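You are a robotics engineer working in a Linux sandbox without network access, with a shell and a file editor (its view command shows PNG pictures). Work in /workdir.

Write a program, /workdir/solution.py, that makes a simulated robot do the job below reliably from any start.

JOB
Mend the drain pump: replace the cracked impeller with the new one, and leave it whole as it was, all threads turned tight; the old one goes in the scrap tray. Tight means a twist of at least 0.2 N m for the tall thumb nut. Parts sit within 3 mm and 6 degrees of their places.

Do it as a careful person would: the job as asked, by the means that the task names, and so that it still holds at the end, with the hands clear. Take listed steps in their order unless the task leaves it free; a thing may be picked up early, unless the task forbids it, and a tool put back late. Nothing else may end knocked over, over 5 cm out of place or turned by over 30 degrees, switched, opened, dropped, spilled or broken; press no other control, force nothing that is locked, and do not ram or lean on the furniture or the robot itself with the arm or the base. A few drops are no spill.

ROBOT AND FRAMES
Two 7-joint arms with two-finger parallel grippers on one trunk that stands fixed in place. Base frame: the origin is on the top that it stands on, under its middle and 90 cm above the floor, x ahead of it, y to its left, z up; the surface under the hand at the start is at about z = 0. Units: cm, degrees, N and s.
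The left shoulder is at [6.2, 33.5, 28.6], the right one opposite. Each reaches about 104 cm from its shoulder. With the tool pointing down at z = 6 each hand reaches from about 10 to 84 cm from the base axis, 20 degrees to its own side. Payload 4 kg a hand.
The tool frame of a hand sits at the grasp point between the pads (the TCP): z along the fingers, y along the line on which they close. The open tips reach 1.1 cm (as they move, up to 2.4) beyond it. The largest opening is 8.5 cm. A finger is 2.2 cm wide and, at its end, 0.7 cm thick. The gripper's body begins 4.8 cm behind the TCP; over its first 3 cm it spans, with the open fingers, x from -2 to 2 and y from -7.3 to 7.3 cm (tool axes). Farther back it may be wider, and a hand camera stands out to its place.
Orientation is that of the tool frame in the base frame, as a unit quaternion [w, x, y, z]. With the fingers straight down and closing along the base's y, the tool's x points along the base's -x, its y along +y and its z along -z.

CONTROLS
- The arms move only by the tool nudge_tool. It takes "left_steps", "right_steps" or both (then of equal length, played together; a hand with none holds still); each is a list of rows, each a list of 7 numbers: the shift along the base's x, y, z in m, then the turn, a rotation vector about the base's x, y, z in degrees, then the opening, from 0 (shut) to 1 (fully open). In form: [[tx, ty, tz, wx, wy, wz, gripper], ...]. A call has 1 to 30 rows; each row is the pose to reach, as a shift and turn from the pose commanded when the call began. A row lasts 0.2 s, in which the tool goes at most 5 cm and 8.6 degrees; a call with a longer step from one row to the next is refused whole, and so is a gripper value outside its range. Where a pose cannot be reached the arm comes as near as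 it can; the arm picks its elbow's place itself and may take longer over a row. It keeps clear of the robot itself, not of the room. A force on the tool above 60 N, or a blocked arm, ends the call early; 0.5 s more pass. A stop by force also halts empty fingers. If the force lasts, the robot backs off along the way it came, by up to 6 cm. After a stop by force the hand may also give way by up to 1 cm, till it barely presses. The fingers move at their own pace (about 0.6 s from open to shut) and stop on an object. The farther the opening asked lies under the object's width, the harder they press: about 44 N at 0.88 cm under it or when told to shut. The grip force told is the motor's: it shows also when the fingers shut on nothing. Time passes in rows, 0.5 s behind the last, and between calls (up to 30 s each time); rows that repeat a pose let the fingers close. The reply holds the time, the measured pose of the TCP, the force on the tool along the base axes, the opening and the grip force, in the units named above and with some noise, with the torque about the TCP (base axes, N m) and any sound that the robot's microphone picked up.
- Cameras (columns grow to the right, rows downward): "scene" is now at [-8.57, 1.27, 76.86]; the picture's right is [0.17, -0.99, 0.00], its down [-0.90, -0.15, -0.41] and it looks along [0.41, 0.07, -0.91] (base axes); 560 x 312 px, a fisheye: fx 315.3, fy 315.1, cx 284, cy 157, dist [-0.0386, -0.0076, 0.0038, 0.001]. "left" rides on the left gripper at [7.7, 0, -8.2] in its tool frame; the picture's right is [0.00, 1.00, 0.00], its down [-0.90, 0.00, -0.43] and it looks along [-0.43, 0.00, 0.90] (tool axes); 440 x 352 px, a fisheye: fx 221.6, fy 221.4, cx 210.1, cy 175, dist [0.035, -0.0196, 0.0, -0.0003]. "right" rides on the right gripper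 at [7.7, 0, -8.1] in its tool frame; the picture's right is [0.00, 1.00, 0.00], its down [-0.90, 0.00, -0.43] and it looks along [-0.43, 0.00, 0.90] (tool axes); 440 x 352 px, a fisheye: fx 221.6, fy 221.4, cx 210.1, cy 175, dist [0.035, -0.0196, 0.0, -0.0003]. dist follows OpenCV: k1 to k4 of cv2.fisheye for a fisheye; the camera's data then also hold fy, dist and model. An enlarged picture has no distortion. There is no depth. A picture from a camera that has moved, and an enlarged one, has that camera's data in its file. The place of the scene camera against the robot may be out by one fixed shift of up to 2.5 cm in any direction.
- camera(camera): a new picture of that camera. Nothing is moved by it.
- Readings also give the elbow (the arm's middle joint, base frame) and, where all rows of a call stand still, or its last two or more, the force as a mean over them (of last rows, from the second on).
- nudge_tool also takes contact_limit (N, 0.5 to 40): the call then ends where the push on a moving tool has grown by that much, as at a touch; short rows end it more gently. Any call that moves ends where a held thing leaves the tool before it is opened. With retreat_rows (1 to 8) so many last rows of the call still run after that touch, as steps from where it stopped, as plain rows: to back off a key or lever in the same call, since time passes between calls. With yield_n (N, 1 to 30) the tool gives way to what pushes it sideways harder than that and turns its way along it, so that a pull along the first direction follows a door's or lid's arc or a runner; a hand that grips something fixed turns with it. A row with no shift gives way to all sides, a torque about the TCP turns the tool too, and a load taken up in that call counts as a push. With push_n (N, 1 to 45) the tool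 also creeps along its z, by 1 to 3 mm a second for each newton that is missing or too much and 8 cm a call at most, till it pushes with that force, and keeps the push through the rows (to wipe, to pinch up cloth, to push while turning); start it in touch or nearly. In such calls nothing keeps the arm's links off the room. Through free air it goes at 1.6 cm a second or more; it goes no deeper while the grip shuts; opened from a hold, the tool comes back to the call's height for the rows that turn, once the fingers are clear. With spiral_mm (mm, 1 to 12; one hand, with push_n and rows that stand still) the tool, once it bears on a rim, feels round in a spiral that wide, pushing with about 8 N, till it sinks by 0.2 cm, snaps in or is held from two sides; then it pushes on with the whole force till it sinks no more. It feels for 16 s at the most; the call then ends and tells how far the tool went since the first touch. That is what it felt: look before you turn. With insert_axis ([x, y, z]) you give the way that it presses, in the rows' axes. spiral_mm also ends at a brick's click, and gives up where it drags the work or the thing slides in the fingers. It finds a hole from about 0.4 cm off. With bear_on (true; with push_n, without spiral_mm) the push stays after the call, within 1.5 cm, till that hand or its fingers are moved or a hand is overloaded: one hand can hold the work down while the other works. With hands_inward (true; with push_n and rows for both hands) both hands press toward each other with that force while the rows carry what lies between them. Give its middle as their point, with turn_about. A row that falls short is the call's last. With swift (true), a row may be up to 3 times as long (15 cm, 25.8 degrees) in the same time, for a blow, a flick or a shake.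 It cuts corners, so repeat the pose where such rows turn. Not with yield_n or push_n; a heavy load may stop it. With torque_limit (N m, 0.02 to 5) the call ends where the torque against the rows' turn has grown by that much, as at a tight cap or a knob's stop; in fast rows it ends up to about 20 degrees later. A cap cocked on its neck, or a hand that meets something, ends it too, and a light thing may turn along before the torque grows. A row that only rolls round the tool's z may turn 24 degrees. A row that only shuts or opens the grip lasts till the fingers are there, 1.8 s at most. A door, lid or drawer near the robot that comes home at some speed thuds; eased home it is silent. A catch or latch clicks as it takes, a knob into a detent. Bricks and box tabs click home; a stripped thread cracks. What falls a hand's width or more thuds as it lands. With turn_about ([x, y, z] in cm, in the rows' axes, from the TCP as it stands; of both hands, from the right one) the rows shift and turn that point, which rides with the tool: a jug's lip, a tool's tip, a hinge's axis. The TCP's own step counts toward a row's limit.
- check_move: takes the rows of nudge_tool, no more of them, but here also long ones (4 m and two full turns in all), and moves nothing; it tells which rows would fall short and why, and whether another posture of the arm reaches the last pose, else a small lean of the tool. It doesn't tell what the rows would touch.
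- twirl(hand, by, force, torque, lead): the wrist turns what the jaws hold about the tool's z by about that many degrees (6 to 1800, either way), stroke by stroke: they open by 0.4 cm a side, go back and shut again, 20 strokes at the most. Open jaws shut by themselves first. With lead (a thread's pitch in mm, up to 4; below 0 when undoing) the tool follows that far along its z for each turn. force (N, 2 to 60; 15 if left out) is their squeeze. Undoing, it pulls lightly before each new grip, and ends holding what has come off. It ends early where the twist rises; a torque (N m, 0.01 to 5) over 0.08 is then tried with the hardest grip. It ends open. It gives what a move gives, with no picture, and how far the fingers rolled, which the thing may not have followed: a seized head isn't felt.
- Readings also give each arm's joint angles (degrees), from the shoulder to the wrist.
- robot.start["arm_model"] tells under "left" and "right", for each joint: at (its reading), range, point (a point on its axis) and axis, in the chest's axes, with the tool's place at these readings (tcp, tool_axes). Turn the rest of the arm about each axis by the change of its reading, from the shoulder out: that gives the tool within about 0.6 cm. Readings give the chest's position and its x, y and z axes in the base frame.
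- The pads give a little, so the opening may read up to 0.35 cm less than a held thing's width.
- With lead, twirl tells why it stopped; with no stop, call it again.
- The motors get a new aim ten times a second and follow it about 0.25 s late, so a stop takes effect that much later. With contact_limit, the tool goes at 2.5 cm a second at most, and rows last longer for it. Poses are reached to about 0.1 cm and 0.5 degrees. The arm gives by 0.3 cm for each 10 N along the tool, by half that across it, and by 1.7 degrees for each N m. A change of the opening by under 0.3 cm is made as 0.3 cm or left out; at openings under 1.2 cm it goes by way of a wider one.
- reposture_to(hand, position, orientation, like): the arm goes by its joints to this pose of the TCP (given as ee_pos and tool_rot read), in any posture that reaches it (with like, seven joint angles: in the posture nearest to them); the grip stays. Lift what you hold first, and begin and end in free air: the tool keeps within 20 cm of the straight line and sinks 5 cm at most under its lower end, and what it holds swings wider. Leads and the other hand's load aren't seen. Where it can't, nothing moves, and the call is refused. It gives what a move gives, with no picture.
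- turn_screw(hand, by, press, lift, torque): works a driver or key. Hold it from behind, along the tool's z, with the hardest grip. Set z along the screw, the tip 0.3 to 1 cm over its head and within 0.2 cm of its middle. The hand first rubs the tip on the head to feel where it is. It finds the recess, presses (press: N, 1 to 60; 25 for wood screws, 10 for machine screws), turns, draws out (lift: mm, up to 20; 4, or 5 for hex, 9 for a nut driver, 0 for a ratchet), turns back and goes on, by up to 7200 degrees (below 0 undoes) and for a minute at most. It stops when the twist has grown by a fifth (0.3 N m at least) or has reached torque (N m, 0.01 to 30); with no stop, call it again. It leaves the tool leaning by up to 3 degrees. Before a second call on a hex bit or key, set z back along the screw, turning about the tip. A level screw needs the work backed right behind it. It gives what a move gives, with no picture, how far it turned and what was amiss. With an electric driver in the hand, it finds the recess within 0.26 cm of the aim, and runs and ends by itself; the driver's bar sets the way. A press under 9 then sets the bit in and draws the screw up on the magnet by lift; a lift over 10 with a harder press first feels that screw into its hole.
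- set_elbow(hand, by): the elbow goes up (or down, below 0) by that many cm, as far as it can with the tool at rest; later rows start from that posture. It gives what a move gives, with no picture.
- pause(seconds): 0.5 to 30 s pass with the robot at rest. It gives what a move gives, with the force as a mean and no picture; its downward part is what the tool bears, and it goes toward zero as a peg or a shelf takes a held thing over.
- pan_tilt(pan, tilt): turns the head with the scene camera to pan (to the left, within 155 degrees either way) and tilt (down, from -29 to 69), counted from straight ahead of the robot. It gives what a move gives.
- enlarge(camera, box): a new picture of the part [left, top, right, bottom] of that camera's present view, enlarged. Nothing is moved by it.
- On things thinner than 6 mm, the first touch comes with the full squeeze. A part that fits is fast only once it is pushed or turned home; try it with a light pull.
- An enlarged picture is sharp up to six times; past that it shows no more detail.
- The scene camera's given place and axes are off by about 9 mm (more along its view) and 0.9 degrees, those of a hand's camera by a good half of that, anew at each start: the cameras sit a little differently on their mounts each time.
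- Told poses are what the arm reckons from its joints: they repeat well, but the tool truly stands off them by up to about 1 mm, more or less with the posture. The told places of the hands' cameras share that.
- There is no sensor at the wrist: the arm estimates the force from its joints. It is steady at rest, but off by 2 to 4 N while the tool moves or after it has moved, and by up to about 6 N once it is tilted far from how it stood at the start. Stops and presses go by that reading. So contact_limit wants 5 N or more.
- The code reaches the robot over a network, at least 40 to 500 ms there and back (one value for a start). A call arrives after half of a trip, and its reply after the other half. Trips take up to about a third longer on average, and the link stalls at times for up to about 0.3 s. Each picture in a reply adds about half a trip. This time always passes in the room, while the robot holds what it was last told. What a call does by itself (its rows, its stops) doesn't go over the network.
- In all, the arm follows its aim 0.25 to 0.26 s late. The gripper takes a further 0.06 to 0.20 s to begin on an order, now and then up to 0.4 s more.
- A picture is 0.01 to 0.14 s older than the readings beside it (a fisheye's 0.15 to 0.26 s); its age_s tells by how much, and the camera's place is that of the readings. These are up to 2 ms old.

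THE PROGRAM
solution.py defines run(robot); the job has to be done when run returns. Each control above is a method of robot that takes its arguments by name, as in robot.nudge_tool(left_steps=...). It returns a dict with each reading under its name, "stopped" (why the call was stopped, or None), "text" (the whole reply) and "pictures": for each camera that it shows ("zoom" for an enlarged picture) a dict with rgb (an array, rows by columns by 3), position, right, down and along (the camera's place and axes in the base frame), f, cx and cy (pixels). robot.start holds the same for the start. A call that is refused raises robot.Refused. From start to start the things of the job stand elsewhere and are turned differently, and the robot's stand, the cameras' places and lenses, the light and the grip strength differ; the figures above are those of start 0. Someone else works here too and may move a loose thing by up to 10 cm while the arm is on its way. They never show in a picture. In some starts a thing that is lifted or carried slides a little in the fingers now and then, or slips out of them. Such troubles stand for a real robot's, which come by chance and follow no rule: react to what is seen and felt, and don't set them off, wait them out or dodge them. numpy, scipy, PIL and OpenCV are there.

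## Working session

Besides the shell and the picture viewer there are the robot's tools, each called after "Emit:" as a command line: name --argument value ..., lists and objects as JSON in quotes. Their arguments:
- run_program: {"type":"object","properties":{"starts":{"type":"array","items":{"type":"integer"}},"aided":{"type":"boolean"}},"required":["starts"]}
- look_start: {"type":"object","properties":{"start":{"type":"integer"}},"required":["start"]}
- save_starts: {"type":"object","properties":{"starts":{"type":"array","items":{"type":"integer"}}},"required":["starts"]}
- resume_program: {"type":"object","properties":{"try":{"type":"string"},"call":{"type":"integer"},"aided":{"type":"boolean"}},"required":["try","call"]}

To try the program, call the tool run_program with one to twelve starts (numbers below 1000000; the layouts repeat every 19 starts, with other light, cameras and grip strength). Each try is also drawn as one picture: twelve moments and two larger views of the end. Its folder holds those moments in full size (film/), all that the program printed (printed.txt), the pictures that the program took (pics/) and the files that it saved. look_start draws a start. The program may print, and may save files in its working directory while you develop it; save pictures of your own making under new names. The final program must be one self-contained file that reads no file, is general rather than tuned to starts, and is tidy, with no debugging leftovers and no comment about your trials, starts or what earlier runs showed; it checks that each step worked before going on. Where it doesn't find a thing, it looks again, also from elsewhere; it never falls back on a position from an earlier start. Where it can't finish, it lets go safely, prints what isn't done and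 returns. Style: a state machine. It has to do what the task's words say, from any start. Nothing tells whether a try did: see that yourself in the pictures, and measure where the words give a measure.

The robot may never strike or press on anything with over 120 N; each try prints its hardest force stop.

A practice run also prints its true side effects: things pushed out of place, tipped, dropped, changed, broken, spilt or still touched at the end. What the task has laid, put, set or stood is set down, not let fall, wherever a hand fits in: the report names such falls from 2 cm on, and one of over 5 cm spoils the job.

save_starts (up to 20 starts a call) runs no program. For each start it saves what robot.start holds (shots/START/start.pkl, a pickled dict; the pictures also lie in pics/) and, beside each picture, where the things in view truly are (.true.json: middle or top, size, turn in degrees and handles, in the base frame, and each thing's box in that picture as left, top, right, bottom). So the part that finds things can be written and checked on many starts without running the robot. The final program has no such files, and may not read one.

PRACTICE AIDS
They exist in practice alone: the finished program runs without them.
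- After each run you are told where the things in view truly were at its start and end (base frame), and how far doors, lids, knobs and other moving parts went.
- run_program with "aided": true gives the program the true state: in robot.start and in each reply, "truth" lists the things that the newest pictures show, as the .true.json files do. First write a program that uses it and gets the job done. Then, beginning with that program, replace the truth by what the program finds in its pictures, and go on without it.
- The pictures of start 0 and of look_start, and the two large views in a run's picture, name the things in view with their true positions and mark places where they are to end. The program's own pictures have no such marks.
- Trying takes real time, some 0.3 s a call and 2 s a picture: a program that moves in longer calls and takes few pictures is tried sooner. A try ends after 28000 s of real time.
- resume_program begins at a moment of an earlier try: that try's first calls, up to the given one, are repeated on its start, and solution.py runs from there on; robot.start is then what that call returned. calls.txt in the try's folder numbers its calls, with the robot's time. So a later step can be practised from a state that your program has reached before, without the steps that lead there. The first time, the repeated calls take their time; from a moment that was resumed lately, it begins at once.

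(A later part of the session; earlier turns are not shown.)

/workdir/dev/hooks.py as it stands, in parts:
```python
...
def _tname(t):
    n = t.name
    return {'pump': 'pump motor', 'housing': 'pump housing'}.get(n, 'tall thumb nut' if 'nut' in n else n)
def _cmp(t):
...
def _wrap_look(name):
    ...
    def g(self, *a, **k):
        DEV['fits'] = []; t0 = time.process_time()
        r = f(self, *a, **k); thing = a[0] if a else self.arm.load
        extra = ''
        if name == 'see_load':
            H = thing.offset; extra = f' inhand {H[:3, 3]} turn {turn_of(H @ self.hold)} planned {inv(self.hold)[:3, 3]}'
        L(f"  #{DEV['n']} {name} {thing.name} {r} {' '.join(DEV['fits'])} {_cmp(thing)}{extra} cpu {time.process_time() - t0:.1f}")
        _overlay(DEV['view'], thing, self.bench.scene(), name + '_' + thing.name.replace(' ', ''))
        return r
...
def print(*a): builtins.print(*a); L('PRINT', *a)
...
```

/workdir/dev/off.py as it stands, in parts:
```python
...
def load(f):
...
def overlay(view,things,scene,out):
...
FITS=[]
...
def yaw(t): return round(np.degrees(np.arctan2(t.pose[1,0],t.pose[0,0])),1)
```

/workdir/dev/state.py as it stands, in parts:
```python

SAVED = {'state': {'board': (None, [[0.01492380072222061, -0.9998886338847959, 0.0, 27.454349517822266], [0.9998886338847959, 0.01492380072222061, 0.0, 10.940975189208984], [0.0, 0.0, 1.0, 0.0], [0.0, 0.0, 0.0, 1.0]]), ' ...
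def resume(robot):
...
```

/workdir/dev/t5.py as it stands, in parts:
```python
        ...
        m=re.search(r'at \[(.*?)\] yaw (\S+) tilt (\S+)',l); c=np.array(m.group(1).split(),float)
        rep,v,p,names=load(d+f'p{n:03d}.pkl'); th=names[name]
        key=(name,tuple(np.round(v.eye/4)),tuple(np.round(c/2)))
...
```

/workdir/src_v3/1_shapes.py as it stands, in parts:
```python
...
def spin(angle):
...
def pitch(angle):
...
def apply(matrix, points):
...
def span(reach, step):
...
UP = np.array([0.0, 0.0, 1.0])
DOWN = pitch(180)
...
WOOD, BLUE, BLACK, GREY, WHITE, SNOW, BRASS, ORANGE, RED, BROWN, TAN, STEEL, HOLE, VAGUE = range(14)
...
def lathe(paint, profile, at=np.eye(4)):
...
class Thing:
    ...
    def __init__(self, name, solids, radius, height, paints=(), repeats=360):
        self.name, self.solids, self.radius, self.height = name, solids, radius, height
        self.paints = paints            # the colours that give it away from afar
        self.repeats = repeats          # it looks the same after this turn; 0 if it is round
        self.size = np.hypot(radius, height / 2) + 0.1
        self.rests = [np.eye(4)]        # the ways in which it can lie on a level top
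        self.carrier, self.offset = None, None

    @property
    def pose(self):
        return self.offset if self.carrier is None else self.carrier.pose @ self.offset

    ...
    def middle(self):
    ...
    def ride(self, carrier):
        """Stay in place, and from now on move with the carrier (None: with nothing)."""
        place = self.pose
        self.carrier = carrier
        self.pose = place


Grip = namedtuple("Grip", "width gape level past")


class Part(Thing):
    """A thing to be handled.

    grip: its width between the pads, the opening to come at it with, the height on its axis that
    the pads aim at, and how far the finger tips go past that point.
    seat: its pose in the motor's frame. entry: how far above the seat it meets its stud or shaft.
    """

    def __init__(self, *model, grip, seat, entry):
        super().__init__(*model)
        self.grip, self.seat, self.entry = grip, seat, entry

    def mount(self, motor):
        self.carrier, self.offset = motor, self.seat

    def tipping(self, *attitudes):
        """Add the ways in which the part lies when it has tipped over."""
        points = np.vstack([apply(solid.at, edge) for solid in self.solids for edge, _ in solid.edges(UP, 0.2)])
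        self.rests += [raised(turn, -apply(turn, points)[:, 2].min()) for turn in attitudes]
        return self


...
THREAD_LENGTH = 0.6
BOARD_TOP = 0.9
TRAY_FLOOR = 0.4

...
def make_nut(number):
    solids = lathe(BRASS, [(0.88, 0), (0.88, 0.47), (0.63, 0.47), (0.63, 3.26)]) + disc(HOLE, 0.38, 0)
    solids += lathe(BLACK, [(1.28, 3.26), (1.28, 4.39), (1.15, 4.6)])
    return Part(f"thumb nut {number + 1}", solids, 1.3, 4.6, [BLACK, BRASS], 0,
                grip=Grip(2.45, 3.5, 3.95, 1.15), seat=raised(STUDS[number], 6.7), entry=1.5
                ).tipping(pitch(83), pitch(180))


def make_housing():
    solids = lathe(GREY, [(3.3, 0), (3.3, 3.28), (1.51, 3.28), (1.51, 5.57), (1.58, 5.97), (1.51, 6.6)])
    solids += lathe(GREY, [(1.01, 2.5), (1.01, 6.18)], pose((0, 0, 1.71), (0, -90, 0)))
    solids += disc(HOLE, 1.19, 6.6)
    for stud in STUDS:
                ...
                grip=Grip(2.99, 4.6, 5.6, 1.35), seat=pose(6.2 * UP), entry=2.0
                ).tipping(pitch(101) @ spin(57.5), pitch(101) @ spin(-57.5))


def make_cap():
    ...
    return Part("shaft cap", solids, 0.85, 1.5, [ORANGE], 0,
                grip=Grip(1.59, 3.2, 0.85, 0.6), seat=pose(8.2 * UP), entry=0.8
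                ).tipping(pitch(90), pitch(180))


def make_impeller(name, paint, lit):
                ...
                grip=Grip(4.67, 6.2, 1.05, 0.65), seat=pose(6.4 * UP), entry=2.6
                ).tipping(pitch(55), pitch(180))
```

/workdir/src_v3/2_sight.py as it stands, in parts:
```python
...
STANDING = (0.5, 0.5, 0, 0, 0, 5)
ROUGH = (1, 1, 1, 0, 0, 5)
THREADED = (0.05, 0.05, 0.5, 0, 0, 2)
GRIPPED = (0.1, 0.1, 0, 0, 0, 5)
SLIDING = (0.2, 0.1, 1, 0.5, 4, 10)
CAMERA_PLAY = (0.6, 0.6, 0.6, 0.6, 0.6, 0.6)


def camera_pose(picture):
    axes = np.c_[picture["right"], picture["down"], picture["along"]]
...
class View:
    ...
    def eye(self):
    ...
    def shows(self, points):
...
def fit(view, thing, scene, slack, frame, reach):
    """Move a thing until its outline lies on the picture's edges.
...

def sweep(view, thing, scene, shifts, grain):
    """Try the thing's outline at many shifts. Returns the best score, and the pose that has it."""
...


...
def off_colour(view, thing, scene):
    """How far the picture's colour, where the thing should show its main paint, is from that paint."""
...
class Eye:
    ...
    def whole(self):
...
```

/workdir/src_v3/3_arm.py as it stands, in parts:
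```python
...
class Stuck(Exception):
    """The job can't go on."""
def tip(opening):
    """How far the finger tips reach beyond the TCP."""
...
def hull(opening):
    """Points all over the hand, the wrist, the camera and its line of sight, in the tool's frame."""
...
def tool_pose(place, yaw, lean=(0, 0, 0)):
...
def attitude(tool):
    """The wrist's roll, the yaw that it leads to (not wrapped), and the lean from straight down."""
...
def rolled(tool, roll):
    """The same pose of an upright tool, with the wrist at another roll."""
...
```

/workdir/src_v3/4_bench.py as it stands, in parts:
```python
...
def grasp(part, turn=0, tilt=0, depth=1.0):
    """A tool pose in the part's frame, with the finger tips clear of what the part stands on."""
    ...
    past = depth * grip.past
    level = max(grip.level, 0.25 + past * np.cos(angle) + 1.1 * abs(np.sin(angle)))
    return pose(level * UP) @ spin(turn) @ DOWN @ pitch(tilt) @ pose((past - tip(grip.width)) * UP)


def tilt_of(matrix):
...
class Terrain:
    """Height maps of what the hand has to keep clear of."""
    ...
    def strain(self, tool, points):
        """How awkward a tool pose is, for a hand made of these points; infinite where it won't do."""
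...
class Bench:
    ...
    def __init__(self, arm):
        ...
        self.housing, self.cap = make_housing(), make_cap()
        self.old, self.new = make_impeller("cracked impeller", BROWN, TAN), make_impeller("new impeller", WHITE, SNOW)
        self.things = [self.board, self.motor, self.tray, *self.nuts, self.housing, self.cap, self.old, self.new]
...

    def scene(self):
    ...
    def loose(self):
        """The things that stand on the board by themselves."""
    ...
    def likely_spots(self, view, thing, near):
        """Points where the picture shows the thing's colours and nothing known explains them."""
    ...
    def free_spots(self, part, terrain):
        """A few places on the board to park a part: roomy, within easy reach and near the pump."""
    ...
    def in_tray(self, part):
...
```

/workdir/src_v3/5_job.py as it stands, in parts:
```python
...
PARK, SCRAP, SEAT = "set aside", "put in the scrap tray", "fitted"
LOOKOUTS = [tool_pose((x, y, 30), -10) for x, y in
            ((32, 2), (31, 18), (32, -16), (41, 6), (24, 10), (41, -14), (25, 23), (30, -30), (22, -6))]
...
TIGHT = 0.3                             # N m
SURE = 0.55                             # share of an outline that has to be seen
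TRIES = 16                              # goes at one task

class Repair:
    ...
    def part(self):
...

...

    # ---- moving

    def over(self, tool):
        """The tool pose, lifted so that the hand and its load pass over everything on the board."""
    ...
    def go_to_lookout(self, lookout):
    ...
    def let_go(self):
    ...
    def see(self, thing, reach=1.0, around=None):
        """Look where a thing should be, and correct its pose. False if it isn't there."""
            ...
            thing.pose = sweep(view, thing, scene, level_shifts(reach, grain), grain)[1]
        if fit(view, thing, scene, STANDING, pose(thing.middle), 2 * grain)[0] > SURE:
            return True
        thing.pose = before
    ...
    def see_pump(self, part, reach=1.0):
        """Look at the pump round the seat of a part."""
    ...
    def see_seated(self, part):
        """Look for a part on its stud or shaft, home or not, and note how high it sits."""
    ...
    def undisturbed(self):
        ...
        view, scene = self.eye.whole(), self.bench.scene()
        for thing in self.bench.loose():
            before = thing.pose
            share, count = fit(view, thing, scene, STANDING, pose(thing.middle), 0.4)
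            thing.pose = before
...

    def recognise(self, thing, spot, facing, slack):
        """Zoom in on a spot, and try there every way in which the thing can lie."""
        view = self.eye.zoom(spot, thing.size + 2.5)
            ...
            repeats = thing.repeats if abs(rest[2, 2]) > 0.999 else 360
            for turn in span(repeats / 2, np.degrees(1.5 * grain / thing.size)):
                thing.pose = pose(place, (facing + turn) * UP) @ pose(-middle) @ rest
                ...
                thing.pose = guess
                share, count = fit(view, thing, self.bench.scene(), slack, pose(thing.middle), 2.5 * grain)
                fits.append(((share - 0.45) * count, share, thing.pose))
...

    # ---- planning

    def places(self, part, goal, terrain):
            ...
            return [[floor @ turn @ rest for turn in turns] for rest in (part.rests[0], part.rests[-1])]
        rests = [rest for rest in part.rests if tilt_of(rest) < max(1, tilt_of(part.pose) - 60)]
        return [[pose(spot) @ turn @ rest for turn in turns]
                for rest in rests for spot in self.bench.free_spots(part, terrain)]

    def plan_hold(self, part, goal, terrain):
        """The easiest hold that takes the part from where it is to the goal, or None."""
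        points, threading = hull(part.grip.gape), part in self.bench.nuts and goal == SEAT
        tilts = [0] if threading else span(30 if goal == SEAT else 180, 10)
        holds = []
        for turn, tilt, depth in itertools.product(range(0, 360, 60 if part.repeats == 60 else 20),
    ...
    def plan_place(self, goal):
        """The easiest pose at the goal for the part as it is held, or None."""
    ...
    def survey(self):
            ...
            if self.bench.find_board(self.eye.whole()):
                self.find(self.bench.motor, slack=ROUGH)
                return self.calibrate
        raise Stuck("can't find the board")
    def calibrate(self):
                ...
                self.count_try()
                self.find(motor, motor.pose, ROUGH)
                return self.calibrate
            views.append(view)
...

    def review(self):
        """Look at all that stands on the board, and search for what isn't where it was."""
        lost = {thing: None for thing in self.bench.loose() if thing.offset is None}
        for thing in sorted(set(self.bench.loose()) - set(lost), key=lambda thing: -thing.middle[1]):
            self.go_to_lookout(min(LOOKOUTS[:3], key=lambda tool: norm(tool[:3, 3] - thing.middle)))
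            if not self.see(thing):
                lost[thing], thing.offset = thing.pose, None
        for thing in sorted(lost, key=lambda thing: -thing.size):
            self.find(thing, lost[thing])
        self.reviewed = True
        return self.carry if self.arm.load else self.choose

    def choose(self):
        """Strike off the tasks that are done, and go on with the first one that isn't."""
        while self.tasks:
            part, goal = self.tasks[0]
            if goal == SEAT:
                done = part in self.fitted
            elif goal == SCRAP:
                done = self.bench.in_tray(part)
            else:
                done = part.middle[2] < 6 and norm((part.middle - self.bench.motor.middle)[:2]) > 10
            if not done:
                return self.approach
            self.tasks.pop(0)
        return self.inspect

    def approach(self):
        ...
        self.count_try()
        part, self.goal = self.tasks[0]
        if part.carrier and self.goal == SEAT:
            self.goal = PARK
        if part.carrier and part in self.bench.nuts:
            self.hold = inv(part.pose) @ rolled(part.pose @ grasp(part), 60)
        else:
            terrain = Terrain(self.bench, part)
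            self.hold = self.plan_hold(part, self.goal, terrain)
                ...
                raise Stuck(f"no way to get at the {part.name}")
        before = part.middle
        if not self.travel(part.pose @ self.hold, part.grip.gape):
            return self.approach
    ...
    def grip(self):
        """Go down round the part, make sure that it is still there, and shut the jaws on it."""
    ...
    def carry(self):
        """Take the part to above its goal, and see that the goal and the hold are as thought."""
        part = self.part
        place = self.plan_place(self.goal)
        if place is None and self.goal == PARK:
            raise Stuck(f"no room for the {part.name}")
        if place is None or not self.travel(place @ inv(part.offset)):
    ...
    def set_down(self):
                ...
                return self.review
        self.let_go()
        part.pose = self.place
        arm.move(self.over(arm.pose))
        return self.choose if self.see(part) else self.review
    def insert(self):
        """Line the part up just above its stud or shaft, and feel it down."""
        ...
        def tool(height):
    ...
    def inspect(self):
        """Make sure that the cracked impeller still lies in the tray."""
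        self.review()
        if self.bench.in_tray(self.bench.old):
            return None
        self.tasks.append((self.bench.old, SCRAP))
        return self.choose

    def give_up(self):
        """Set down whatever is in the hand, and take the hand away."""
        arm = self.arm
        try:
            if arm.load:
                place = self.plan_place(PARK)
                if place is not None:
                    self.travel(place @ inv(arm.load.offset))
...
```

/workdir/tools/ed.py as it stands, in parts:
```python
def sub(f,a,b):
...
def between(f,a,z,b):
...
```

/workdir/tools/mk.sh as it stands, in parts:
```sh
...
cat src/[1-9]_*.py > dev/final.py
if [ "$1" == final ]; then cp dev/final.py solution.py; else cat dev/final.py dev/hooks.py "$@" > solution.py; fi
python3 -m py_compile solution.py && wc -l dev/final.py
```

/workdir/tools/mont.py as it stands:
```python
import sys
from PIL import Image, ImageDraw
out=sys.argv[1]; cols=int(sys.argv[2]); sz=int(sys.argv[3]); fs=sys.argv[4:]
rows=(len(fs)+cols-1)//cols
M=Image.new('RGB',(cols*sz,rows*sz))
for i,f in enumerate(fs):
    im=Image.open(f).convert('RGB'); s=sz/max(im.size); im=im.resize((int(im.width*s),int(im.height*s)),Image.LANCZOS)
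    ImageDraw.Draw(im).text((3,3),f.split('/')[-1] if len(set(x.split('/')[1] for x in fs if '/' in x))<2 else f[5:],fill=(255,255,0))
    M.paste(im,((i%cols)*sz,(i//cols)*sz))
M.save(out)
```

View /workdir/v/m1.png

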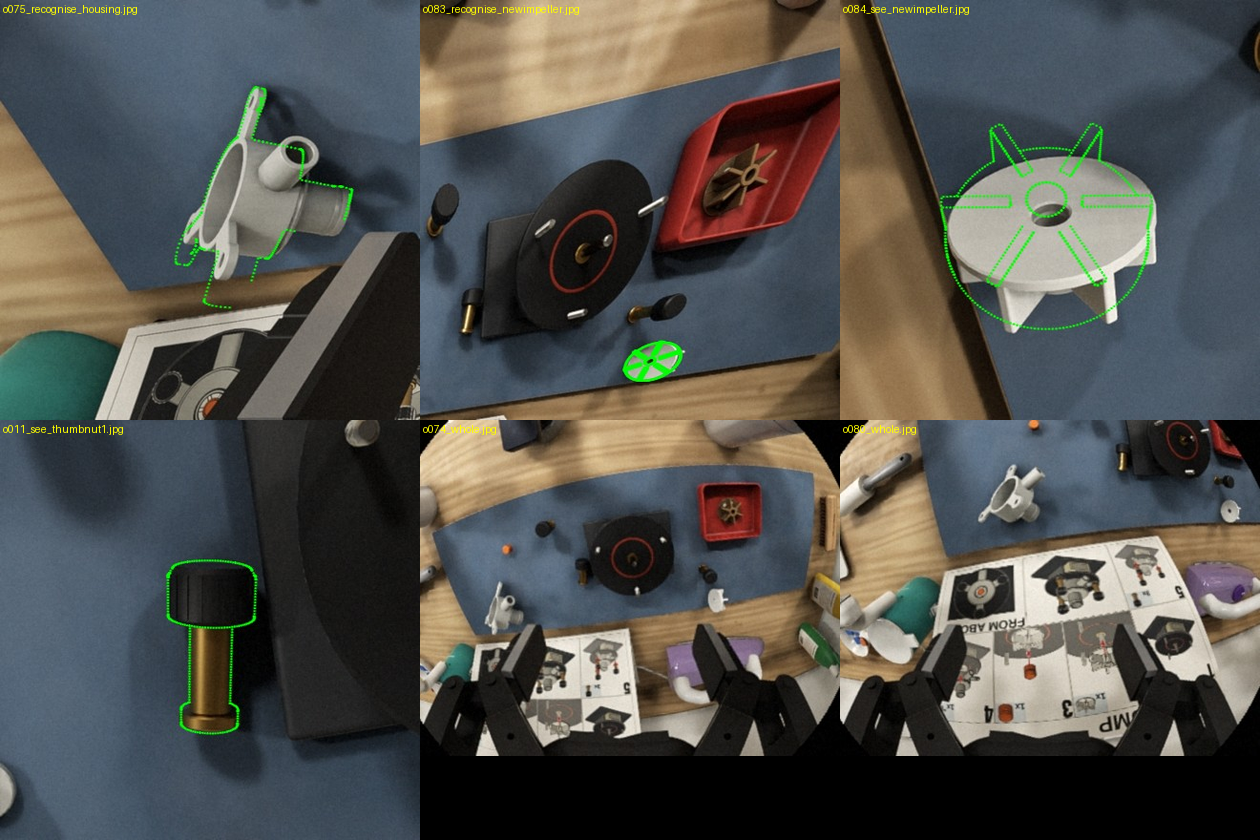

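```bash
cd /workdir; cat tools/ed.py tools/mk.sh; cat > /tmp/e1.py <<'E'
import sys; sys.path.insert(0,'tools')
from ed import *
S='src/1_shapes.py'; V='src/2_sight.py'; B='src/4_bench.py'; J='src/5_job.py'
sub(S,'Grip = namedtuple("Grip", "width gape level past")','Grip = namedtuple("Grip", "width gape level past endwise", defaults=[False])')
sub(S,'''        self.grip, self.seat, self.entry = grip, seat, entry
''','''        self.grip, self.seat, self.entry = grip, seat, entry
        self.grips = [grip]
        if self.height < 6:
            self.grips.append(Grip(self.height - 0.1, self.height + 1.2, self.height / 2, 0.6, endwise=True))
''')
sub(S,'''    the pads aim at, and how far the finger tips go past that point.
''','''    the pads aim at, and how far the finger tips go past that point. A short part that lies on its
    side can also be taken by its ends.
''')
sub(S,'''"""Add the ways in which the part lies when it has tipped over."""''','''"""Add the ways in which the part leans before it rights itself, and lies when it has tipped over."""''')
sub(S,'.tipping(pitch(83), pitch(180))','.tipping(pitch(90), pitch(180))')
sub(S,'''                ).tipping(pitch(101) @ spin(57.5), pitch(101) @ spin(-57.5))''','''                ).tipping(*(pitch(tilt) @ spin(side * turn) for side in (1, -1) for tilt, turn in HOUSING_TILTS),
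                          pitch(180))''')
sub(S,'''BOARD_TOP = 0.9
''','''HOUSING_TILTS = ((30, 72), (30, 132), (118, 72), (128, 132))    # how far, and to which side
BOARD_TOP = 0.9
''')
sub(S,'''entry=0.8
                ).tipping(pitch(90), pitch(180))''','''entry=0.8
                ).tipping(pitch(20), pitch(90), pitch(180))''')
sub(S,'.tipping(pitch(55), pitch(180))','.tipping(pitch(25), pitch(55), pitch(104), pitch(180))')
sub(V,'''THREADED =''','''LEANING = (0.5, 0.5, 0.3, 6, 6, 6)
THREADED =''')
sub(V,'''def sweep(view''','''def settle(view, thing, scene, slack, reach):
    """Fit a thing as it stands. Where that explains too little of a part, it may lean on something."""
    standing = fit(view, thing, scene, slack, pose(thing.middle), reach)
    if standing[0] > CERTAIN or not isinstance(thing, Part):
        return standing
    before = thing.pose
    for _ in range(2):
        leaning = fit(view, thing, scene, LEANING, pose(thing.middle), reach)
    if leaning[0] > standing[0] + 0.12:
        return leaning
    thing.pose = before
    return standing


def sweep(view''')
sub(V,'''CAMERA_PLAY = (0.6, 0.6, 0.6, 0.6, 0.6, 0.6)
''','''CAMERA_PLAY = (0.6, 0.6, 0.6, 0.6, 0.6, 0.6)

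SURE, CERTAIN = 0.55, 0.7               # share of an outline that is enough, and that leaves no doubt
''')
sub(J,'''SURE = 0.55                             # share of an outline that has to be seen
''','')
sub(B,'''    level = max(grip.level, 0.25 + past * np.cos(angle) + 1.1 * abs(np.sin(angle)))
    return pose(level * UP) @ spin(turn) @ DOWN @ pitch(tilt) @ pose((past - tip(grip.width)) * UP)''',
'''    level = grip.level if grip.endwise else max(grip.level, 0.25 + past * np.cos(angle) + 1.1 * abs(np.sin(angle)))
    facing = spin(turn) @ DOWN @ pitch(tilt) @ spin(90 * grip.endwise)
    return pose(level * UP) @ facing @ pose((past - tip(grip.width)) * UP)''')
sub(J,'''        if fit(view, thing, scene, STANDING, pose(thing.middle), 2 * grain)[0] > SURE:
            return True''','''        if settle(view, thing, scene, STANDING, 2 * grain)[0] > SURE:
            return True''')
sub(J,'''        for thing in self.bench.loose():
            before = thing.pose
''','''        for thing in set(self.bench.loose()) & set(scene):
            before = thing.pose
''')
sub(J,'''        """Zoom in on a spot, and try there every way in which the thing can lie."""''','''        """Zoom in on a spot, and try there every way in which the thing can lie: the best share and pose."""''')
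between(J,'''                share, count = fit(view, thing, self.bench.scene(), slack, pose(thing.middle), 2.5 * grain)''','''    # ---- planning''','''                share, count = settle(view, thing, self.bench.scene(), slack, 2.5 * grain)
                fits.append(((share - 0.45) * count, share, thing.pose))
        _, share, thing.pose = max(fits, key=lambda option: option[0])
        found = share * (off_colour(view, thing, self.bench.scene()) < 2.2), thing.pose
        thing.pose = None
        return found

    def find(self, thing, last=None, slack=STANDING):
        """Search for a thing, from one lookout after another, beginning near its last pose."""
        motor = self.bench.motor
        near = None if last is None else last[:3, 3]
        reference = motor.pose if last is None else last
        facing = 0 if reference is None else np.degrees(np.arctan2(reference[1, 0], reference[0, 0]))
        start = self.arm.pose[:3, 3] if near is None else near
        if isinstance(thing, Part) and near is not None and norm((last - motor.pose @ thing.seat)[:2, 3]) < 2:
            self.go_to_lookout(self.over(rolled(tool_pose((motor.pose @ thing.seat)[:3, 3], 0), 100)))
            if self.see_pump(thing, 2.0) and self.see_seated(thing):
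                return True
        thing.carrier, thing.offset = None, None
        best = SURE, None
        for lookout in sorted(LOOKOUTS, key=lambda tool: norm((tool[:3, 3] - start)[:2])):
            self.go_to_lookout(lookout)
            for spot in self.bench.likely_spots(self.eye.whole(), thing, near)[:3]:
                best = max(best, self.recognise(thing, spot, facing, slack), key=lambda option: option[0])
                if best[0] > CERTAIN:
                    thing.pose = best[1]
                    return True
        thing.pose = best[1]
        return best[1] is not None

    def find_pump(self, last=None, slack=STANDING):
        if not self.find(self.bench.motor, last, slack):
            raise Stuck("can't find the pump")

''')
sub(J,'''        rests = [rest for rest in part.rests if tilt_of(rest) < max(1, tilt_of(part.pose) - 60)]
        return [[pose(spot) @ turn @ rest for turn in turns]
                for rest in rests for spot in self.bench.free_spots(part, terrain)]''',
'''        spots = self.bench.free_spots(part, terrain)
        return [[pose(spot) @ turn @ rest for turn in turns]
                for rest in sorted(part.rests, key=tilt_of) for spot in spots]''')
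sub(J,'''        tilts = [0] if threading else span(30 if goal == SEAT else 180, 10)
''','''        tilts = [0] if threading else [90, -90] if part.grip.endwise else span(30 if goal == SEAT else 180, 10)
''')
sub(J,'''                self.find(self.bench.motor, slack=ROUGH)
''','''                self.find_pump(slack=ROUGH)
''')
sub(J,'''                self.find(motor, motor.pose, ROUGH)
''','''                self.find_pump(motor.pose, ROUGH)
''')
between(J,'''    def review(self):''','''    def choose(self):''','''    def review(self):
        """Look at all that stands on the board, and search for what isn't where it was."""
        bench = self.bench
        for thing in sorted(set(bench.loose()) & set(bench.scene()), key=lambda thing: -thing.middle[1]):
            self.go_to_lookout(min(LOOKOUTS[:3], key=lambda tool: norm(tool[:3, 3] - thing.middle)))
            if not self.see(thing):
                thing.lose()
        if bench.motor.pose is None:
            self.find_pump(bench.motor.last)
        for thing in sorted(set(bench.loose()) - set(bench.scene()), key=lambda thing: -thing.size):
            self.find(thing, thing.last)
        self.reviewed = True
        return self.carry if self.arm.load else self.choose

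''')
sub(S,'''        self.carrier, self.offset = None, None

    @property
    def pose''','''        self.carrier, self.offset = None, None
        self.last = None                # its pose before it was lost from sight

    @property
    def pose''')
sub(S,'''        self.carrier = carrier
        self.pose = place
''','''        self.carrier = carrier
        self.pose = place

    def lose(self):
        self.last = self.pose
        self.carrier, self.offset = None, None
''')
sub(J,'''        self.let_go()
        self.find(self.part, self.part.pose)
        return self.review''','''        self.let_go()
        self.part.lose()
        return self.review''')
sub(J,'''            part, goal = self.tasks[0]
            if goal == SEAT:
                done''','''            part, goal = self.tasks[0]
            self.need(part, goal)
            if goal == SEAT:
                done''')
sub(J,'''    # ---- moving
''','''    def need(self, part, goal):
        """Make sure that the things for a task have been found."""
        for thing in (part, self.bench.tray) if goal == SCRAP else (part,):
            if thing.pose is None:
                raise Stuck(f"can't find the {thing.name}")

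    # ---- moving
''')
sub(J,'''        part = self.part
        place = self.plan_place(self.goal)
''','''        part = self.part
        self.need(part, self.goal)
        place = self.plan_place(self.goal)
''')
between(J,'''        part, self.goal = self.tasks[0]
        if part.carrier and self.goal == SEAT:''','''        before = part.middle
        if not self.travel''','''        part, goal = self.tasks[0]
        terrain = Terrain(self.bench, part)
        ways = [(PARK, grip) for grip in part.grips]
        if goal == SCRAP or (goal == SEAT and not part.carrier):
            ways.insert(0, (goal, part.grips[0]))
        for self.goal, part.grip in ways:
            self.hold = self.plan_hold(part, self.goal, terrain)
            if self.hold is not None:
                break
        else:
            raise Stuck(f"no way to get at the {part.name}")
''')
sub(J,'''        points, threading = hull(part.grip.gape), part in self.bench.nuts and goal == SEAT
''','''        if part.carrier and part in self.bench.nuts:
            return inv(part.pose) @ rolled(part.pose @ grasp(part), 60)
        points, threading = hull(part.grip.gape), part in self.bench.nuts and goal == SEAT
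''')
sub(J,'''        self.review()
        if self.bench.in_tray(self.bench.old):
            return None
        self.tasks.append((self.bench.old, SCRAP))
        return self.choose''','''        self.tasks.append((self.bench.old, SCRAP))
        self.review()
        self.need(*self.tasks[0])
        if not self.bench.in_tray(self.bench.old):
            return self.choose
        self.tasks.clear()
        return None''')
sub(J,'''                place = self.plan_place(PARK)
                if place is not None:''','''                place = None if self.bench.motor.pose is None else self.plan_place(PARK)
                if place is not None:''')
H='dev/hooks.py'
sub(H,'''        r = f(self, *a, **k); thing = a[0] if a else self.arm.load
        extra = \'\'''','''        r = r0 = f(self, *a, **k); thing = a[0] if a else self.arm.load
        extra = \'\'
        if name == 'recognise': thing.pose = r[1]; r = round(r[0], 2)''')
sub(H,'''name + '_' + thing.name.replace(' ', ''))
        return r''','''name + '_' + thing.name.replace(' ', ''))
        if name == 'recognise': thing.pose = None
        return r0''')
E
python3 /tmp/e1.py; tools/mk.sh; cat tools/state.py; tail -30 dev/state.py | cut -c1-200
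```

```text
def sub(f,a,b):
    f='/workdir/src/'+f; s=open(f).read(); assert s.count(a)==1,(f,s.count(a),a); open(f,'w').write(s.replace(a,b))
def between(f,a,z,b):
    f='/workdir/src/'+f; s=open(f).read(); i=s.index(a); j=s.index(z,i); open(f,'w').write(s[:i]+b+s[j:])
#!/bin/bash
# mk.sh [extra dev files]: builds solution.py; "final" builds it without hooks
cd /workdir
cat src/[1-9]_*.py > dev/final.py
if [ "$1" == final ]; then cp dev/final.py solution.py; else cat dev/final.py dev/hooks.py "$@" > solution.py; fi
python3 -m py_compile solution.py && wc -l dev/final.py
1326 dev/final.py
# state.py RUN PIC: writes dev/state.py, which rebuilds a Repair from that picture's stored state
import sys,pickle,base64,numpy as np
sys.path.insert(0,'/workdir/dev')
from final import *
p=pickle.load(open(f'/workdir/runs/{sys.argv[1]}/p{int(sys.argv[2]):03d}.pkl','rb'))
err=inv(camera_pose(p['picture']))@p['camera']
d=dict(state={k:(c,None if o is None else o.tolist()) for k,(c,o) in p['state'].items()},board=p['board'].tolist(),error=err.tolist())
open('/workdir/dev/state.py','w').write('''
SAVED = %r
def resume(robot):
    spy = Spy(robot); spy.start = dict(robot.start); spy.start['pictures'] = robot.camera(camera='right')['pictures']
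    DEV['rep'] = rep = Repair(spy); b = rep.bench; rep.eye.error = np.array(SAVED['error'])
    names = {t.name: t for t in b.things}; names['hand'] = rep.arm
    for n, (c, o) in SAVED['state'].items():
        names[n].carrier = None if c is None else names[c]; names[n].offset = None if o is None else np.array(o)
    b.board.solids = [Block(BLUE, *SAVED['board'])]
    return rep, names
''' % d)

SAVED = {'state': {'board': (None, [[0.01492380072222061, -0.9998886338847959, 0.0, 27.454349517822266], [0.9998886338847959, 0.01492380072222061, 0.0, 10.940975189208984], [0.0, 0.0, 1.0, 0.0], [0.0,
def resume(robot):
    spy = Spy(robot); spy.start = dict(robot.start); spy.start['pictures'] = robot.camera(camera='right')['pictures']
    DEV['rep'] = rep = Repair(spy); b = rep.bench; rep.eye.error = np.array(SAVED['error'])
    names = {t.name: t for t in b.things}; names['hand'] = rep.arm
    for n, (c, o) in SAVED['state'].items():
        names[n].carrier = None if c is None else names[c]; names[n].offset = None if o is None else np.array(o)
    b.board.solids = [Block(BLUE, *SAVED['board'])]
    return rep, namesTraceback (most recent call last):
  File "/tmp/e1.py", line 4, in <module>
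    sub(S,'Grip = namedtuple("Grip", "width gape level past")','Grip = namedtuple("Grip", "width gape level past endwise", defaults=[False])')
    ~~~^^^^^^^^^^^^^^^^^^^^^^^^^^^^^^^^^^^^^^^^^^^^^^^^^^^^^^^^^^^^^^^^^^^^^^^^^^^^^^^^^^^^^^^^^^^^^^^^^^^^^^^^^^^^^^^^^^^^^^^^^^^^^^^^^^^^^^^
  File "/workdir/tools/ed.py", line 2, in sub
    f='/workdir/src/'+f; s=open(f).read(); assert s.count(a)==1,(f,s.count(a),a); open(f,'w').write(s.replace(a,b))
                           ~~~~^^^
FileNotFoundError: [Errno 2] No such file or directory: '/workdir/src/src/1_shapes.py'
```

```bash
cd /workdir; sed -i "s#'src/#'#g; s#H='dev/hooks.py'#H='../dev/hooks.py'#" /tmp/e1.py; python3 /tmp/e1.py; tools/mk.sh; cd dev; cat > t1.py <<'E'
from off import *
R='/workdir/runs/012_start17/'
def tr(p,name): return [x for x in p['truth'] if x['name']==name][0]
def test(n,name,tname):
    rep,v,p,N=load(R+f'p{n:03d}.pkl'); th=N[name]; th.offset=None; FITS.clear(); t0=time.time()
    x=tr(p,tname); c=np.array(x['centre'])
    if not v.shows(c[None])[0]: return
    sh,P=rep.recognise(th,c+[0.4,-0.3,0],0,STANDING); th.pose=P
    print(n,name,'%.2f'%sh,th.middle-c,round(tilt_of(P)),x['tilt'],'%.1fs'%(time.time()-t0),' '.join(FITS))
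    overlay(v,[th],rep.bench.scene(),f'/workdir/v/t{n}.jpg')
for n in (6,11): test(n,'thumb nut 1','tall thumb nut')
for n in (45,83,84,87): test(n,'new impeller','new impeller')
for n in (30,31,40,46,55,57,60,68,75,93,108): 
    try: test(n,'housing','pump housing')
    except Exception as e: print(n,repr(e))
E
python3 t1.py
```

```text
1374 dev/final.py
6 thumb nut 1 0.72 [ 0.12 -0.06  0.08] 90 90 4.2s 0.72/241 0.48/133 0.46/133 0.49/118 0.34/303 0.42/302 0.41/223 0.66/170 0.63/169 0.65/169 0.50/165 0.53/167 0.59/167 0.32/171 0.30/199 0.30/188 0.36/190 0.46/180 0.46/172
11 thumb nut 1 0.81 [ 0.22 -0.1  -0.3 ] 84 90 4.6s 0.73/285 0.59/144 0.56/219 0.53/222 0.46/328 0.50/340 0.41/279 0.44/240 0.82/294 0.81/296 0.48/292 0.81/298 0.81/298 0.36/317 0.32/268 0.18/173 0.26/239 0.31/211 0.43/100
45 new impeller 0.87 [ 0.1  -0.01 -0.  ] 104 102 13.4s 0.87/382 0.54/495 0.56/493 0.56/492 0.37/331 0.37/391 0.39/374 0.32/512 0.38/478 0.58/493 0.87/382 0.38/617 0.51/502 0.58/496 0.42/352 0.44/360 0.44/325
83 new impeller 0.99 [-0.04  0.06 -0.  ] 104 102 11.6s 1.00/329 1.00/329 1.00/324 0.53/889 0.54/820 0.53/816 0.99/337 0.82/350 0.60/367 0.89/320 0.88/327
84 new impeller 0.88 [-0.18 -0.   -0.  ] 104 102 10.6s 0.87/367 0.86/367 0.32/440 0.34/447 0.30/473 0.88/367 0.29/515 0.38/512 0.40/505 0.17/339 0.25/344 0.25/342 0.14/447 0.26/367 0.26/408
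87 new impeller 0.88 [ 0.09 -0.05 -0.  ] 104 102 10.4s 0.88/383 0.52/495 0.57/495 0.57/493 0.36/329 0.38/382 0.39/362 0.42/349 0.44/350 0.44/327 0.37/617 0.45/501 0.56/496 0.27/679 0.30/666 0.31/668 0.29/642 0.27/505 0.38/416
30 housing 0.95 [-0.19 -0.04  0.  ] 0 0 37.1s 0.95/312 0.65/304 0.65/302 0.65/302 0.66/284 0.66/286 0.67/287 0.69/286 0.70/285 0.70/285 0.52/289 0.54/286 0.54/286 0.49/294 0.46/293 0.46/294 0.61/306 0.62/308 0.62/308
31 housing 0.87 [-0.04 -0.09 -0.18] 6 6 38.8s 0.68/357 0.87/372 0.87/373 0.55/371 0.69/385 0.69/386 0.51/367 0.68/372 0.67/374 0.43/369 0.55/367 0.55/366 0.44/348 0.52/351 0.51/358 0.38/340 0.50/346 0.50/335 0.34/335 0.52/349 0.52/349
46 housing 0.90 [ 0.09 -0.04  0.12] 118 119 35.2s 0.90/274 0.75/326 0.41/238 0.87/243 0.85/234 0.35/222 0.32/224 0.29/219 0.39/267 0.75/254 0.75/255 0.26/258 0.31/266 0.30/282 0.31/241 0.31/241 0.32/239
55 housing 0.98 [ 0.05 -0.07  0.12] 118 119 39.3s 0.98/173 0.32/327 0.34/297 0.36/285 0.24/265 0.37/257 0.39/255 0.16/146 0.21/163 0.25/139 0.35/306 0.37/281 0.38/278 0.16/180 0.21/199 0.24/191 0.21/267 0.29/295 0.37/286
57 housing 0.98 [ 0.04 -0.08  0.12] 118 119 38.2s 0.98/240 0.28/401 0.29/382 0.29/382 0.21/346 0.24/350 0.34/271 0.24/228 0.26/240 0.32/256 0.27/244 0.40/244 0.41/244 0.29/394 0.32/378 0.35/371 0.19/395 0.18/324 0.24/317
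60 housing 1.00 [0.01 0.01 0.12] 118 119 42.7s 1.00/241 0.45/380 0.49/379 0.49/379 0.36/379 0.40/370 0.43/368 0.37/387 0.39/389 0.43/371 0.25/379 0.38/345 0.41/334 0.34/368 0.42/376 0.44/371 0.32/373 0.48/350 0.45/347
68 housing 0.89 [ 0.03 -0.07  0.12] 118 119 40.0s 0.89/257 0.55/266 0.60/267 0.80/271 0.39/238 0.77/239 0.77/239 0.27/382 0.28/370 0.30/371 0.30/240 0.34/234 0.38/236 0.26/269 0.30/266 0.35/272 0.37/238 0.68/222 0.77/239
75 housing 0.90 [ 0.04 -0.13  0.12] 118 119 53.0s 0.90/228 0.51/222 0.68/233 0.81/217 0.41/193 0.69/195 0.71/198 0.39/197 0.43/190 0.45/186 0.41/97 0.46/119 0.46/120 0.44/107 0.47/104 0.55/105 0.37/171 0.50/166 0.51/166
93 housing 0.97 [ 0.02 -0.04  0.12] 118 119 62.6s 0.97/239 0.25/401 0.29/384 0.27/383 0.22/348 0.25/348 0.34/269 0.19/399 0.18/317 0.23/313 0.26/245 0.37/241 0.39/242 0.19/229 0.32/256 0.31/257 0.23/240 0.25/235 0.26/218
108 housing 0.88 [ 0.04 -0.08  0.12] 118 119 48.9s 0.88/257 0.54/267 0.66/268 0.80/272 0.40/237 0.77/239 0.77/239 0.28/382 0.34/368 0.30/371 0.29/240 0.36/238 0.38/234 0.38/272 0.57/248 0.56/248 0.37/238 0.68/224 0.77/238
```

```bash
cd /workdir/dev; cat > t2.py <<'E'
from off import *
R='/workdir/runs/012_start17/'
for n in (11,24):
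    rep,v,p,N=load(R+f'p{n:03d}.pkl'); th=N['thumb nut 1']; c=th.middle
    th.pose=pose((c[0],c[1],2.1),(0,0,yaw(th)))@pitch(90)@pose(-2.3*UP)
    print(fit(v,th,rep.bench.scene(),STANDING,pose(th.middle),0.3),th.middle)
    overlay(v,[th],rep.bench.scene(),f'/workdir/v/t{n}.jpg')
E
python3 t2.py; cd ..; python3 tools/mont.py v/m1.png 2 700 v/t11.jpg v/t6.jpg
```

```text
(np.float64(0.7275086594853108), 285) [29.67  2.01  2.1 ]
(np.float64(0.700137032491677), 279) [29.65  2.01  2.1 ]
```

View /workdir/v/m1.png

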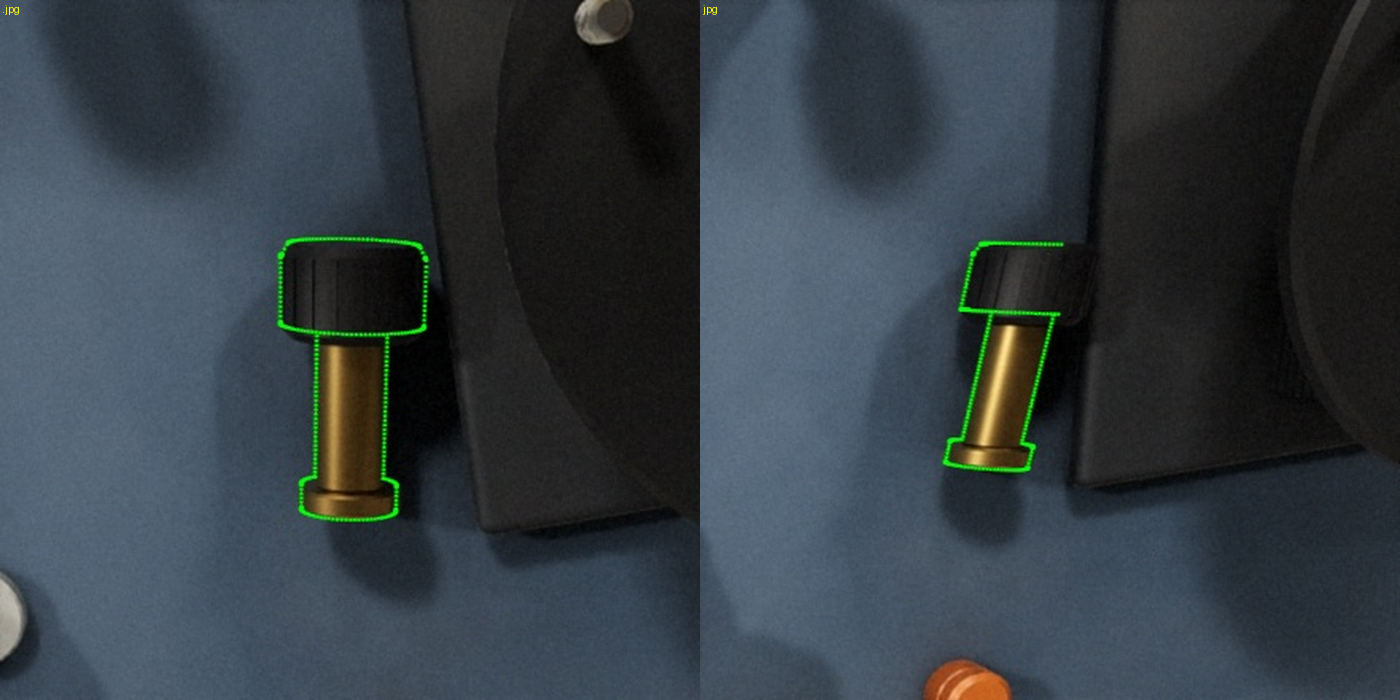

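```bash
cd /workdir; python3 - <<'E'
import sys; sys.path.insert(0,'tools')
from ed import *
sub('1_shapes.py','(0.63, 0.47), (0.63, 3.26)])','(0.63, 0.47), (0.63, 3.06)])')
sub('1_shapes.py','lathe(BLACK, [(1.28, 3.26), (1.28, 4.39)','lathe(BLACK, [(0.95, 3.06), (1.28, 3.28), (1.28, 4.39)')
sub('5_job.py','np.degrees(1.5 * grain / thing.size)','np.degrees(2 * grain / thing.size)')
E
tools/mk.sh; cd dev; python3 t2.py; cat > t3.py <<'E'
from off import *
from multiprocessing import Pool
R='/workdir/runs/012_start17/'
def job(a):
    name,ri,at,ya=a
    rep,v,p,N=load(R+'p002.pkl'); th=N[name]; b=rep.bench
    th.pose=pose((*at,BOARD_TOP),(0,0,ya))@th.rests[ri]
    t0=time.time(); T=Terrain(b,th); goal=SEAT
    ways=[(goal,th.grips[0])]+[(PARK,g) for g in th.grips]
    for g,th.grip in ways:
        h=rep.plan_hold(th,g,T)
        if h is not None: break
    else: return f'{name} tilt {tilt_of(th.pose):.0f} at {at} yaw {ya}: NONE {time.time()-t0:.0f}s'
    tool=th.pose@h; t00=tilt_of(th.pose); rep.arm.pose=tool; th.ride(rep.arm); rep.arm.load=th
    pl=rep.plan_place(g)
    s1=T.strain(tool,hull(th.grip.gape)); t2=pl@h
    tipc=apply(h,tip(th.grip.width)*UP)
    return f'{name} tilt {t00:.0f} at {at} yaw {ya}: {g} endwise {th.grip.endwise} pick lean {norm(attitude(tool)[2]):.0f} strain {s1:.1f} tip {tipc} -> tilt {tilt_of(pl):.0f} lean {norm(attitude(t2)[2]):.0f} at {pl[:2,3]} strain {T.strain(t2,hull(th.grip.gape)):.1f} {time.time()-t0:.0f}s'
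J=[]
for name,ris,ats in (('thumb nut 1',(1,2),((27,-4),(28,2))),('shaft cap',(2,3),((28,-8),)),('new impeller',(3,4),((23,-17),)),('housing',(3,4,9),((32,-13),))):
    for ri in ris:
        for at in ats:
            for ya in ((0,90,180,270) if ri==ris[0] or (name=='housing' and ri==4) else (0,)): J.append((name,ri,at,ya))
for r in Pool(4).imap(job,J): print(r,flush=True)
E
nproc; timeout 550 python3 t3.py
```

```text
1374 dev/final.py
(np.float64(0.8350429546726769), 317) [29.68  2.01  2.1 ]
(np.float64(0.8139758889304223), 306) [29.66  2.01  2.1 ]
2
thumb nut 1 tilt 90 at (27, -4) yaw 0: set aside endwise False pick lean 0 strain 1.6 tip [0.69 0.   3.95] -> tilt 90 lean 0 at [27.  -2.1] strain 0.3 5s
thumb nut 1 tilt 90 at (27, -4) yaw 90: set aside endwise False pick lean 0 strain 1.3 tip [ 1.15 -0.    3.95] -> tilt 90 lean 0 at [27.  -2.1] strain 1.7 5s
thumb nut 1 tilt 90 at (27, -4) yaw 180: set aside endwise False pick lean 0 strain 1.8 tip [0.34 0.   3.95] -> tilt 90 lean 0 at [27.  -2.1] strain 0.3 5s
thumb nut 1 tilt 90 at (27, -4) yaw 270: NONE 4s
thumb nut 1 tilt 90 at (28, 2) yaw 0: set aside endwise False pick lean 20 strain 3.8 tip [0.32 0.12 3.95] -> tilt 90 lean 20 at [27.  -2.1] strain 2.3 4s
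thumb nut 1 tilt 90 at (28, 2) yaw 90: NONE 3s
thumb nut 1 tilt 90 at (28, 2) yaw 180: set aside endwise True pick lean 0 strain 3.3 tip [0.6 0.  2.3] -> tilt 90 lean 0 at [27.  -2.1] strain 0.1 4s
thumb nut 1 tilt 90 at (28, 2) yaw 270: set aside endwise False pick lean 30 strain 5.5 tip [ 0.6  -0.    3.61] -> tilt 0 lean 60 at [27.  -2.1] strain 7.1 3s
thumb nut 1 tilt 180 at (27, -4) yaw 0: set aside endwise False pick lean 0 strain 0.1 tip [0.   0.   4.29] -> tilt 180 lean 0 at [27.  -2.1] strain 0.1 11s
thumb nut 1 tilt 180 at (28, 2) yaw 0: NONE 3s
shaft cap tilt 90 at (28, -8) yaw 0: NONE 3s
shaft cap tilt 90 at (28, -8) yaw 90: set aside endwise False pick lean 0 strain 2.9 tip [0.36 0.   1.35] -> tilt 90 lean 0 at [37.5  1.5] strain 0.1 4s
shaft cap tilt 90 at (28, -8) yaw 180: NONE 3s
shaft cap tilt 90 at (28, -8) yaw 270: NONE 3s
shaft cap tilt 180 at (28, -8) yaw 0: NONE 3s
new impeller tilt 104 at (23, -17) yaw 0: set aside endwise False pick lean 44 strain 6.0 tip [ 0.56 -0.    1.2 ] -> tilt 0 lean 60 at [20.1 -9.9] strain 11.4 2s
new impeller tilt 104 at (23, -17) yaw 90: set aside endwise False pick lean 24 strain 2.8 tip [ 0.64 -0.    1.33] -> tilt 25 lean 55 at [20.1 -9.9] strain 7.0 4s
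new impeller tilt 104 at (23, -17) yaw 180: set aside endwise False pick lean 6 strain 1.4 tip [ 0.61 -0.    1.28] -> tilt 55 lean 55 at [20.1 -9.9] strain 5.8 4s
new impeller tilt 104 at (23, -17) yaw 270: set aside endwise False pick lean 6 strain 2.4 tip [ 0.61 -0.    1.28] -> tilt 55 lean 55 at [20.1 -9.9] strain 5.8 6s
new impeller tilt 180 at (23, -17) yaw 0: set aside endwise False pick lean 20 strain 2.7 tip [ 0.22 -0.    1.66] -> tilt 104 lean 56 at [20.1 -9.9] strain 7.1 10s
housing tilt 118 at (32, -13) yaw 0: set aside endwise False pick lean 59 strain 11.5 tip [ 0.12 -0.69  5.2 ] -> tilt 0 lean 60 at [ 33.  -11.4] strain 6.8 5s
housing tilt 118 at (32, -13) yaw 90: set aside endwise False pick lean 30 strain 4.3 tip [ 0.4 -0.7  5.6] -> tilt 30 lean 61 at [ 33.  -11.4] strain 6.2 13s
housing tilt 118 at (32, -13) yaw 180: set aside endwise False pick lean 59 strain 11.0 tip [ 0.35 -0.61  5.2 ] -> tilt 0 lean 60 at [ 33.  -11.4] strain 6.8 5s
housing tilt 118 at (32, -13) yaw 270: set aside endwise False pick lean 59 strain 10.1 tip [ 0.12 -0.69  5.2 ] -> tilt 0 lean 60 at [ 33.  -11.4] strain 6.8 5s
housing tilt 128 at (32, -13) yaw 0: set aside endwise False pick lean 49 strain 9.5 tip [-0.4  -0.69  5.46] -> tilt 30 lean 61 at [ 33.  -11.4] strain 6.9 11s
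housing tilt 128 at (32, -13) yaw 90: set aside endwise False pick lean 40 strain 5.3 tip [-0.2  -0.35  5.6 ] -> tilt 30 lean 61 at [ 33.  -11.4] strain 6.2 16s
housing tilt 128 at (32, -13) yaw 180: set aside endwise False pick lean 49 strain 7.0 tip [-0.4  -0.69  5.46] -> tilt 30 lean 61 at [ 33.  -11.4] strain 6.2 12s
housing tilt 128 at (32, -13) yaw 270: set aside endwise False pick lean 58 strain 10.1 tip [-0.58 -0.49  5.32] -> tilt 30 lean 62 at [ 33.  -11.4] strain 6.3 10s
housing tilt 180 at (32, -13) yaw 0: set aside endwise False pick lean 10 strain 1.3 tip [ 0.02 -0.14  6.4 ] -> tilt 118 lean 52 at [ 33.  -11.4] strain 5.3 28s
```

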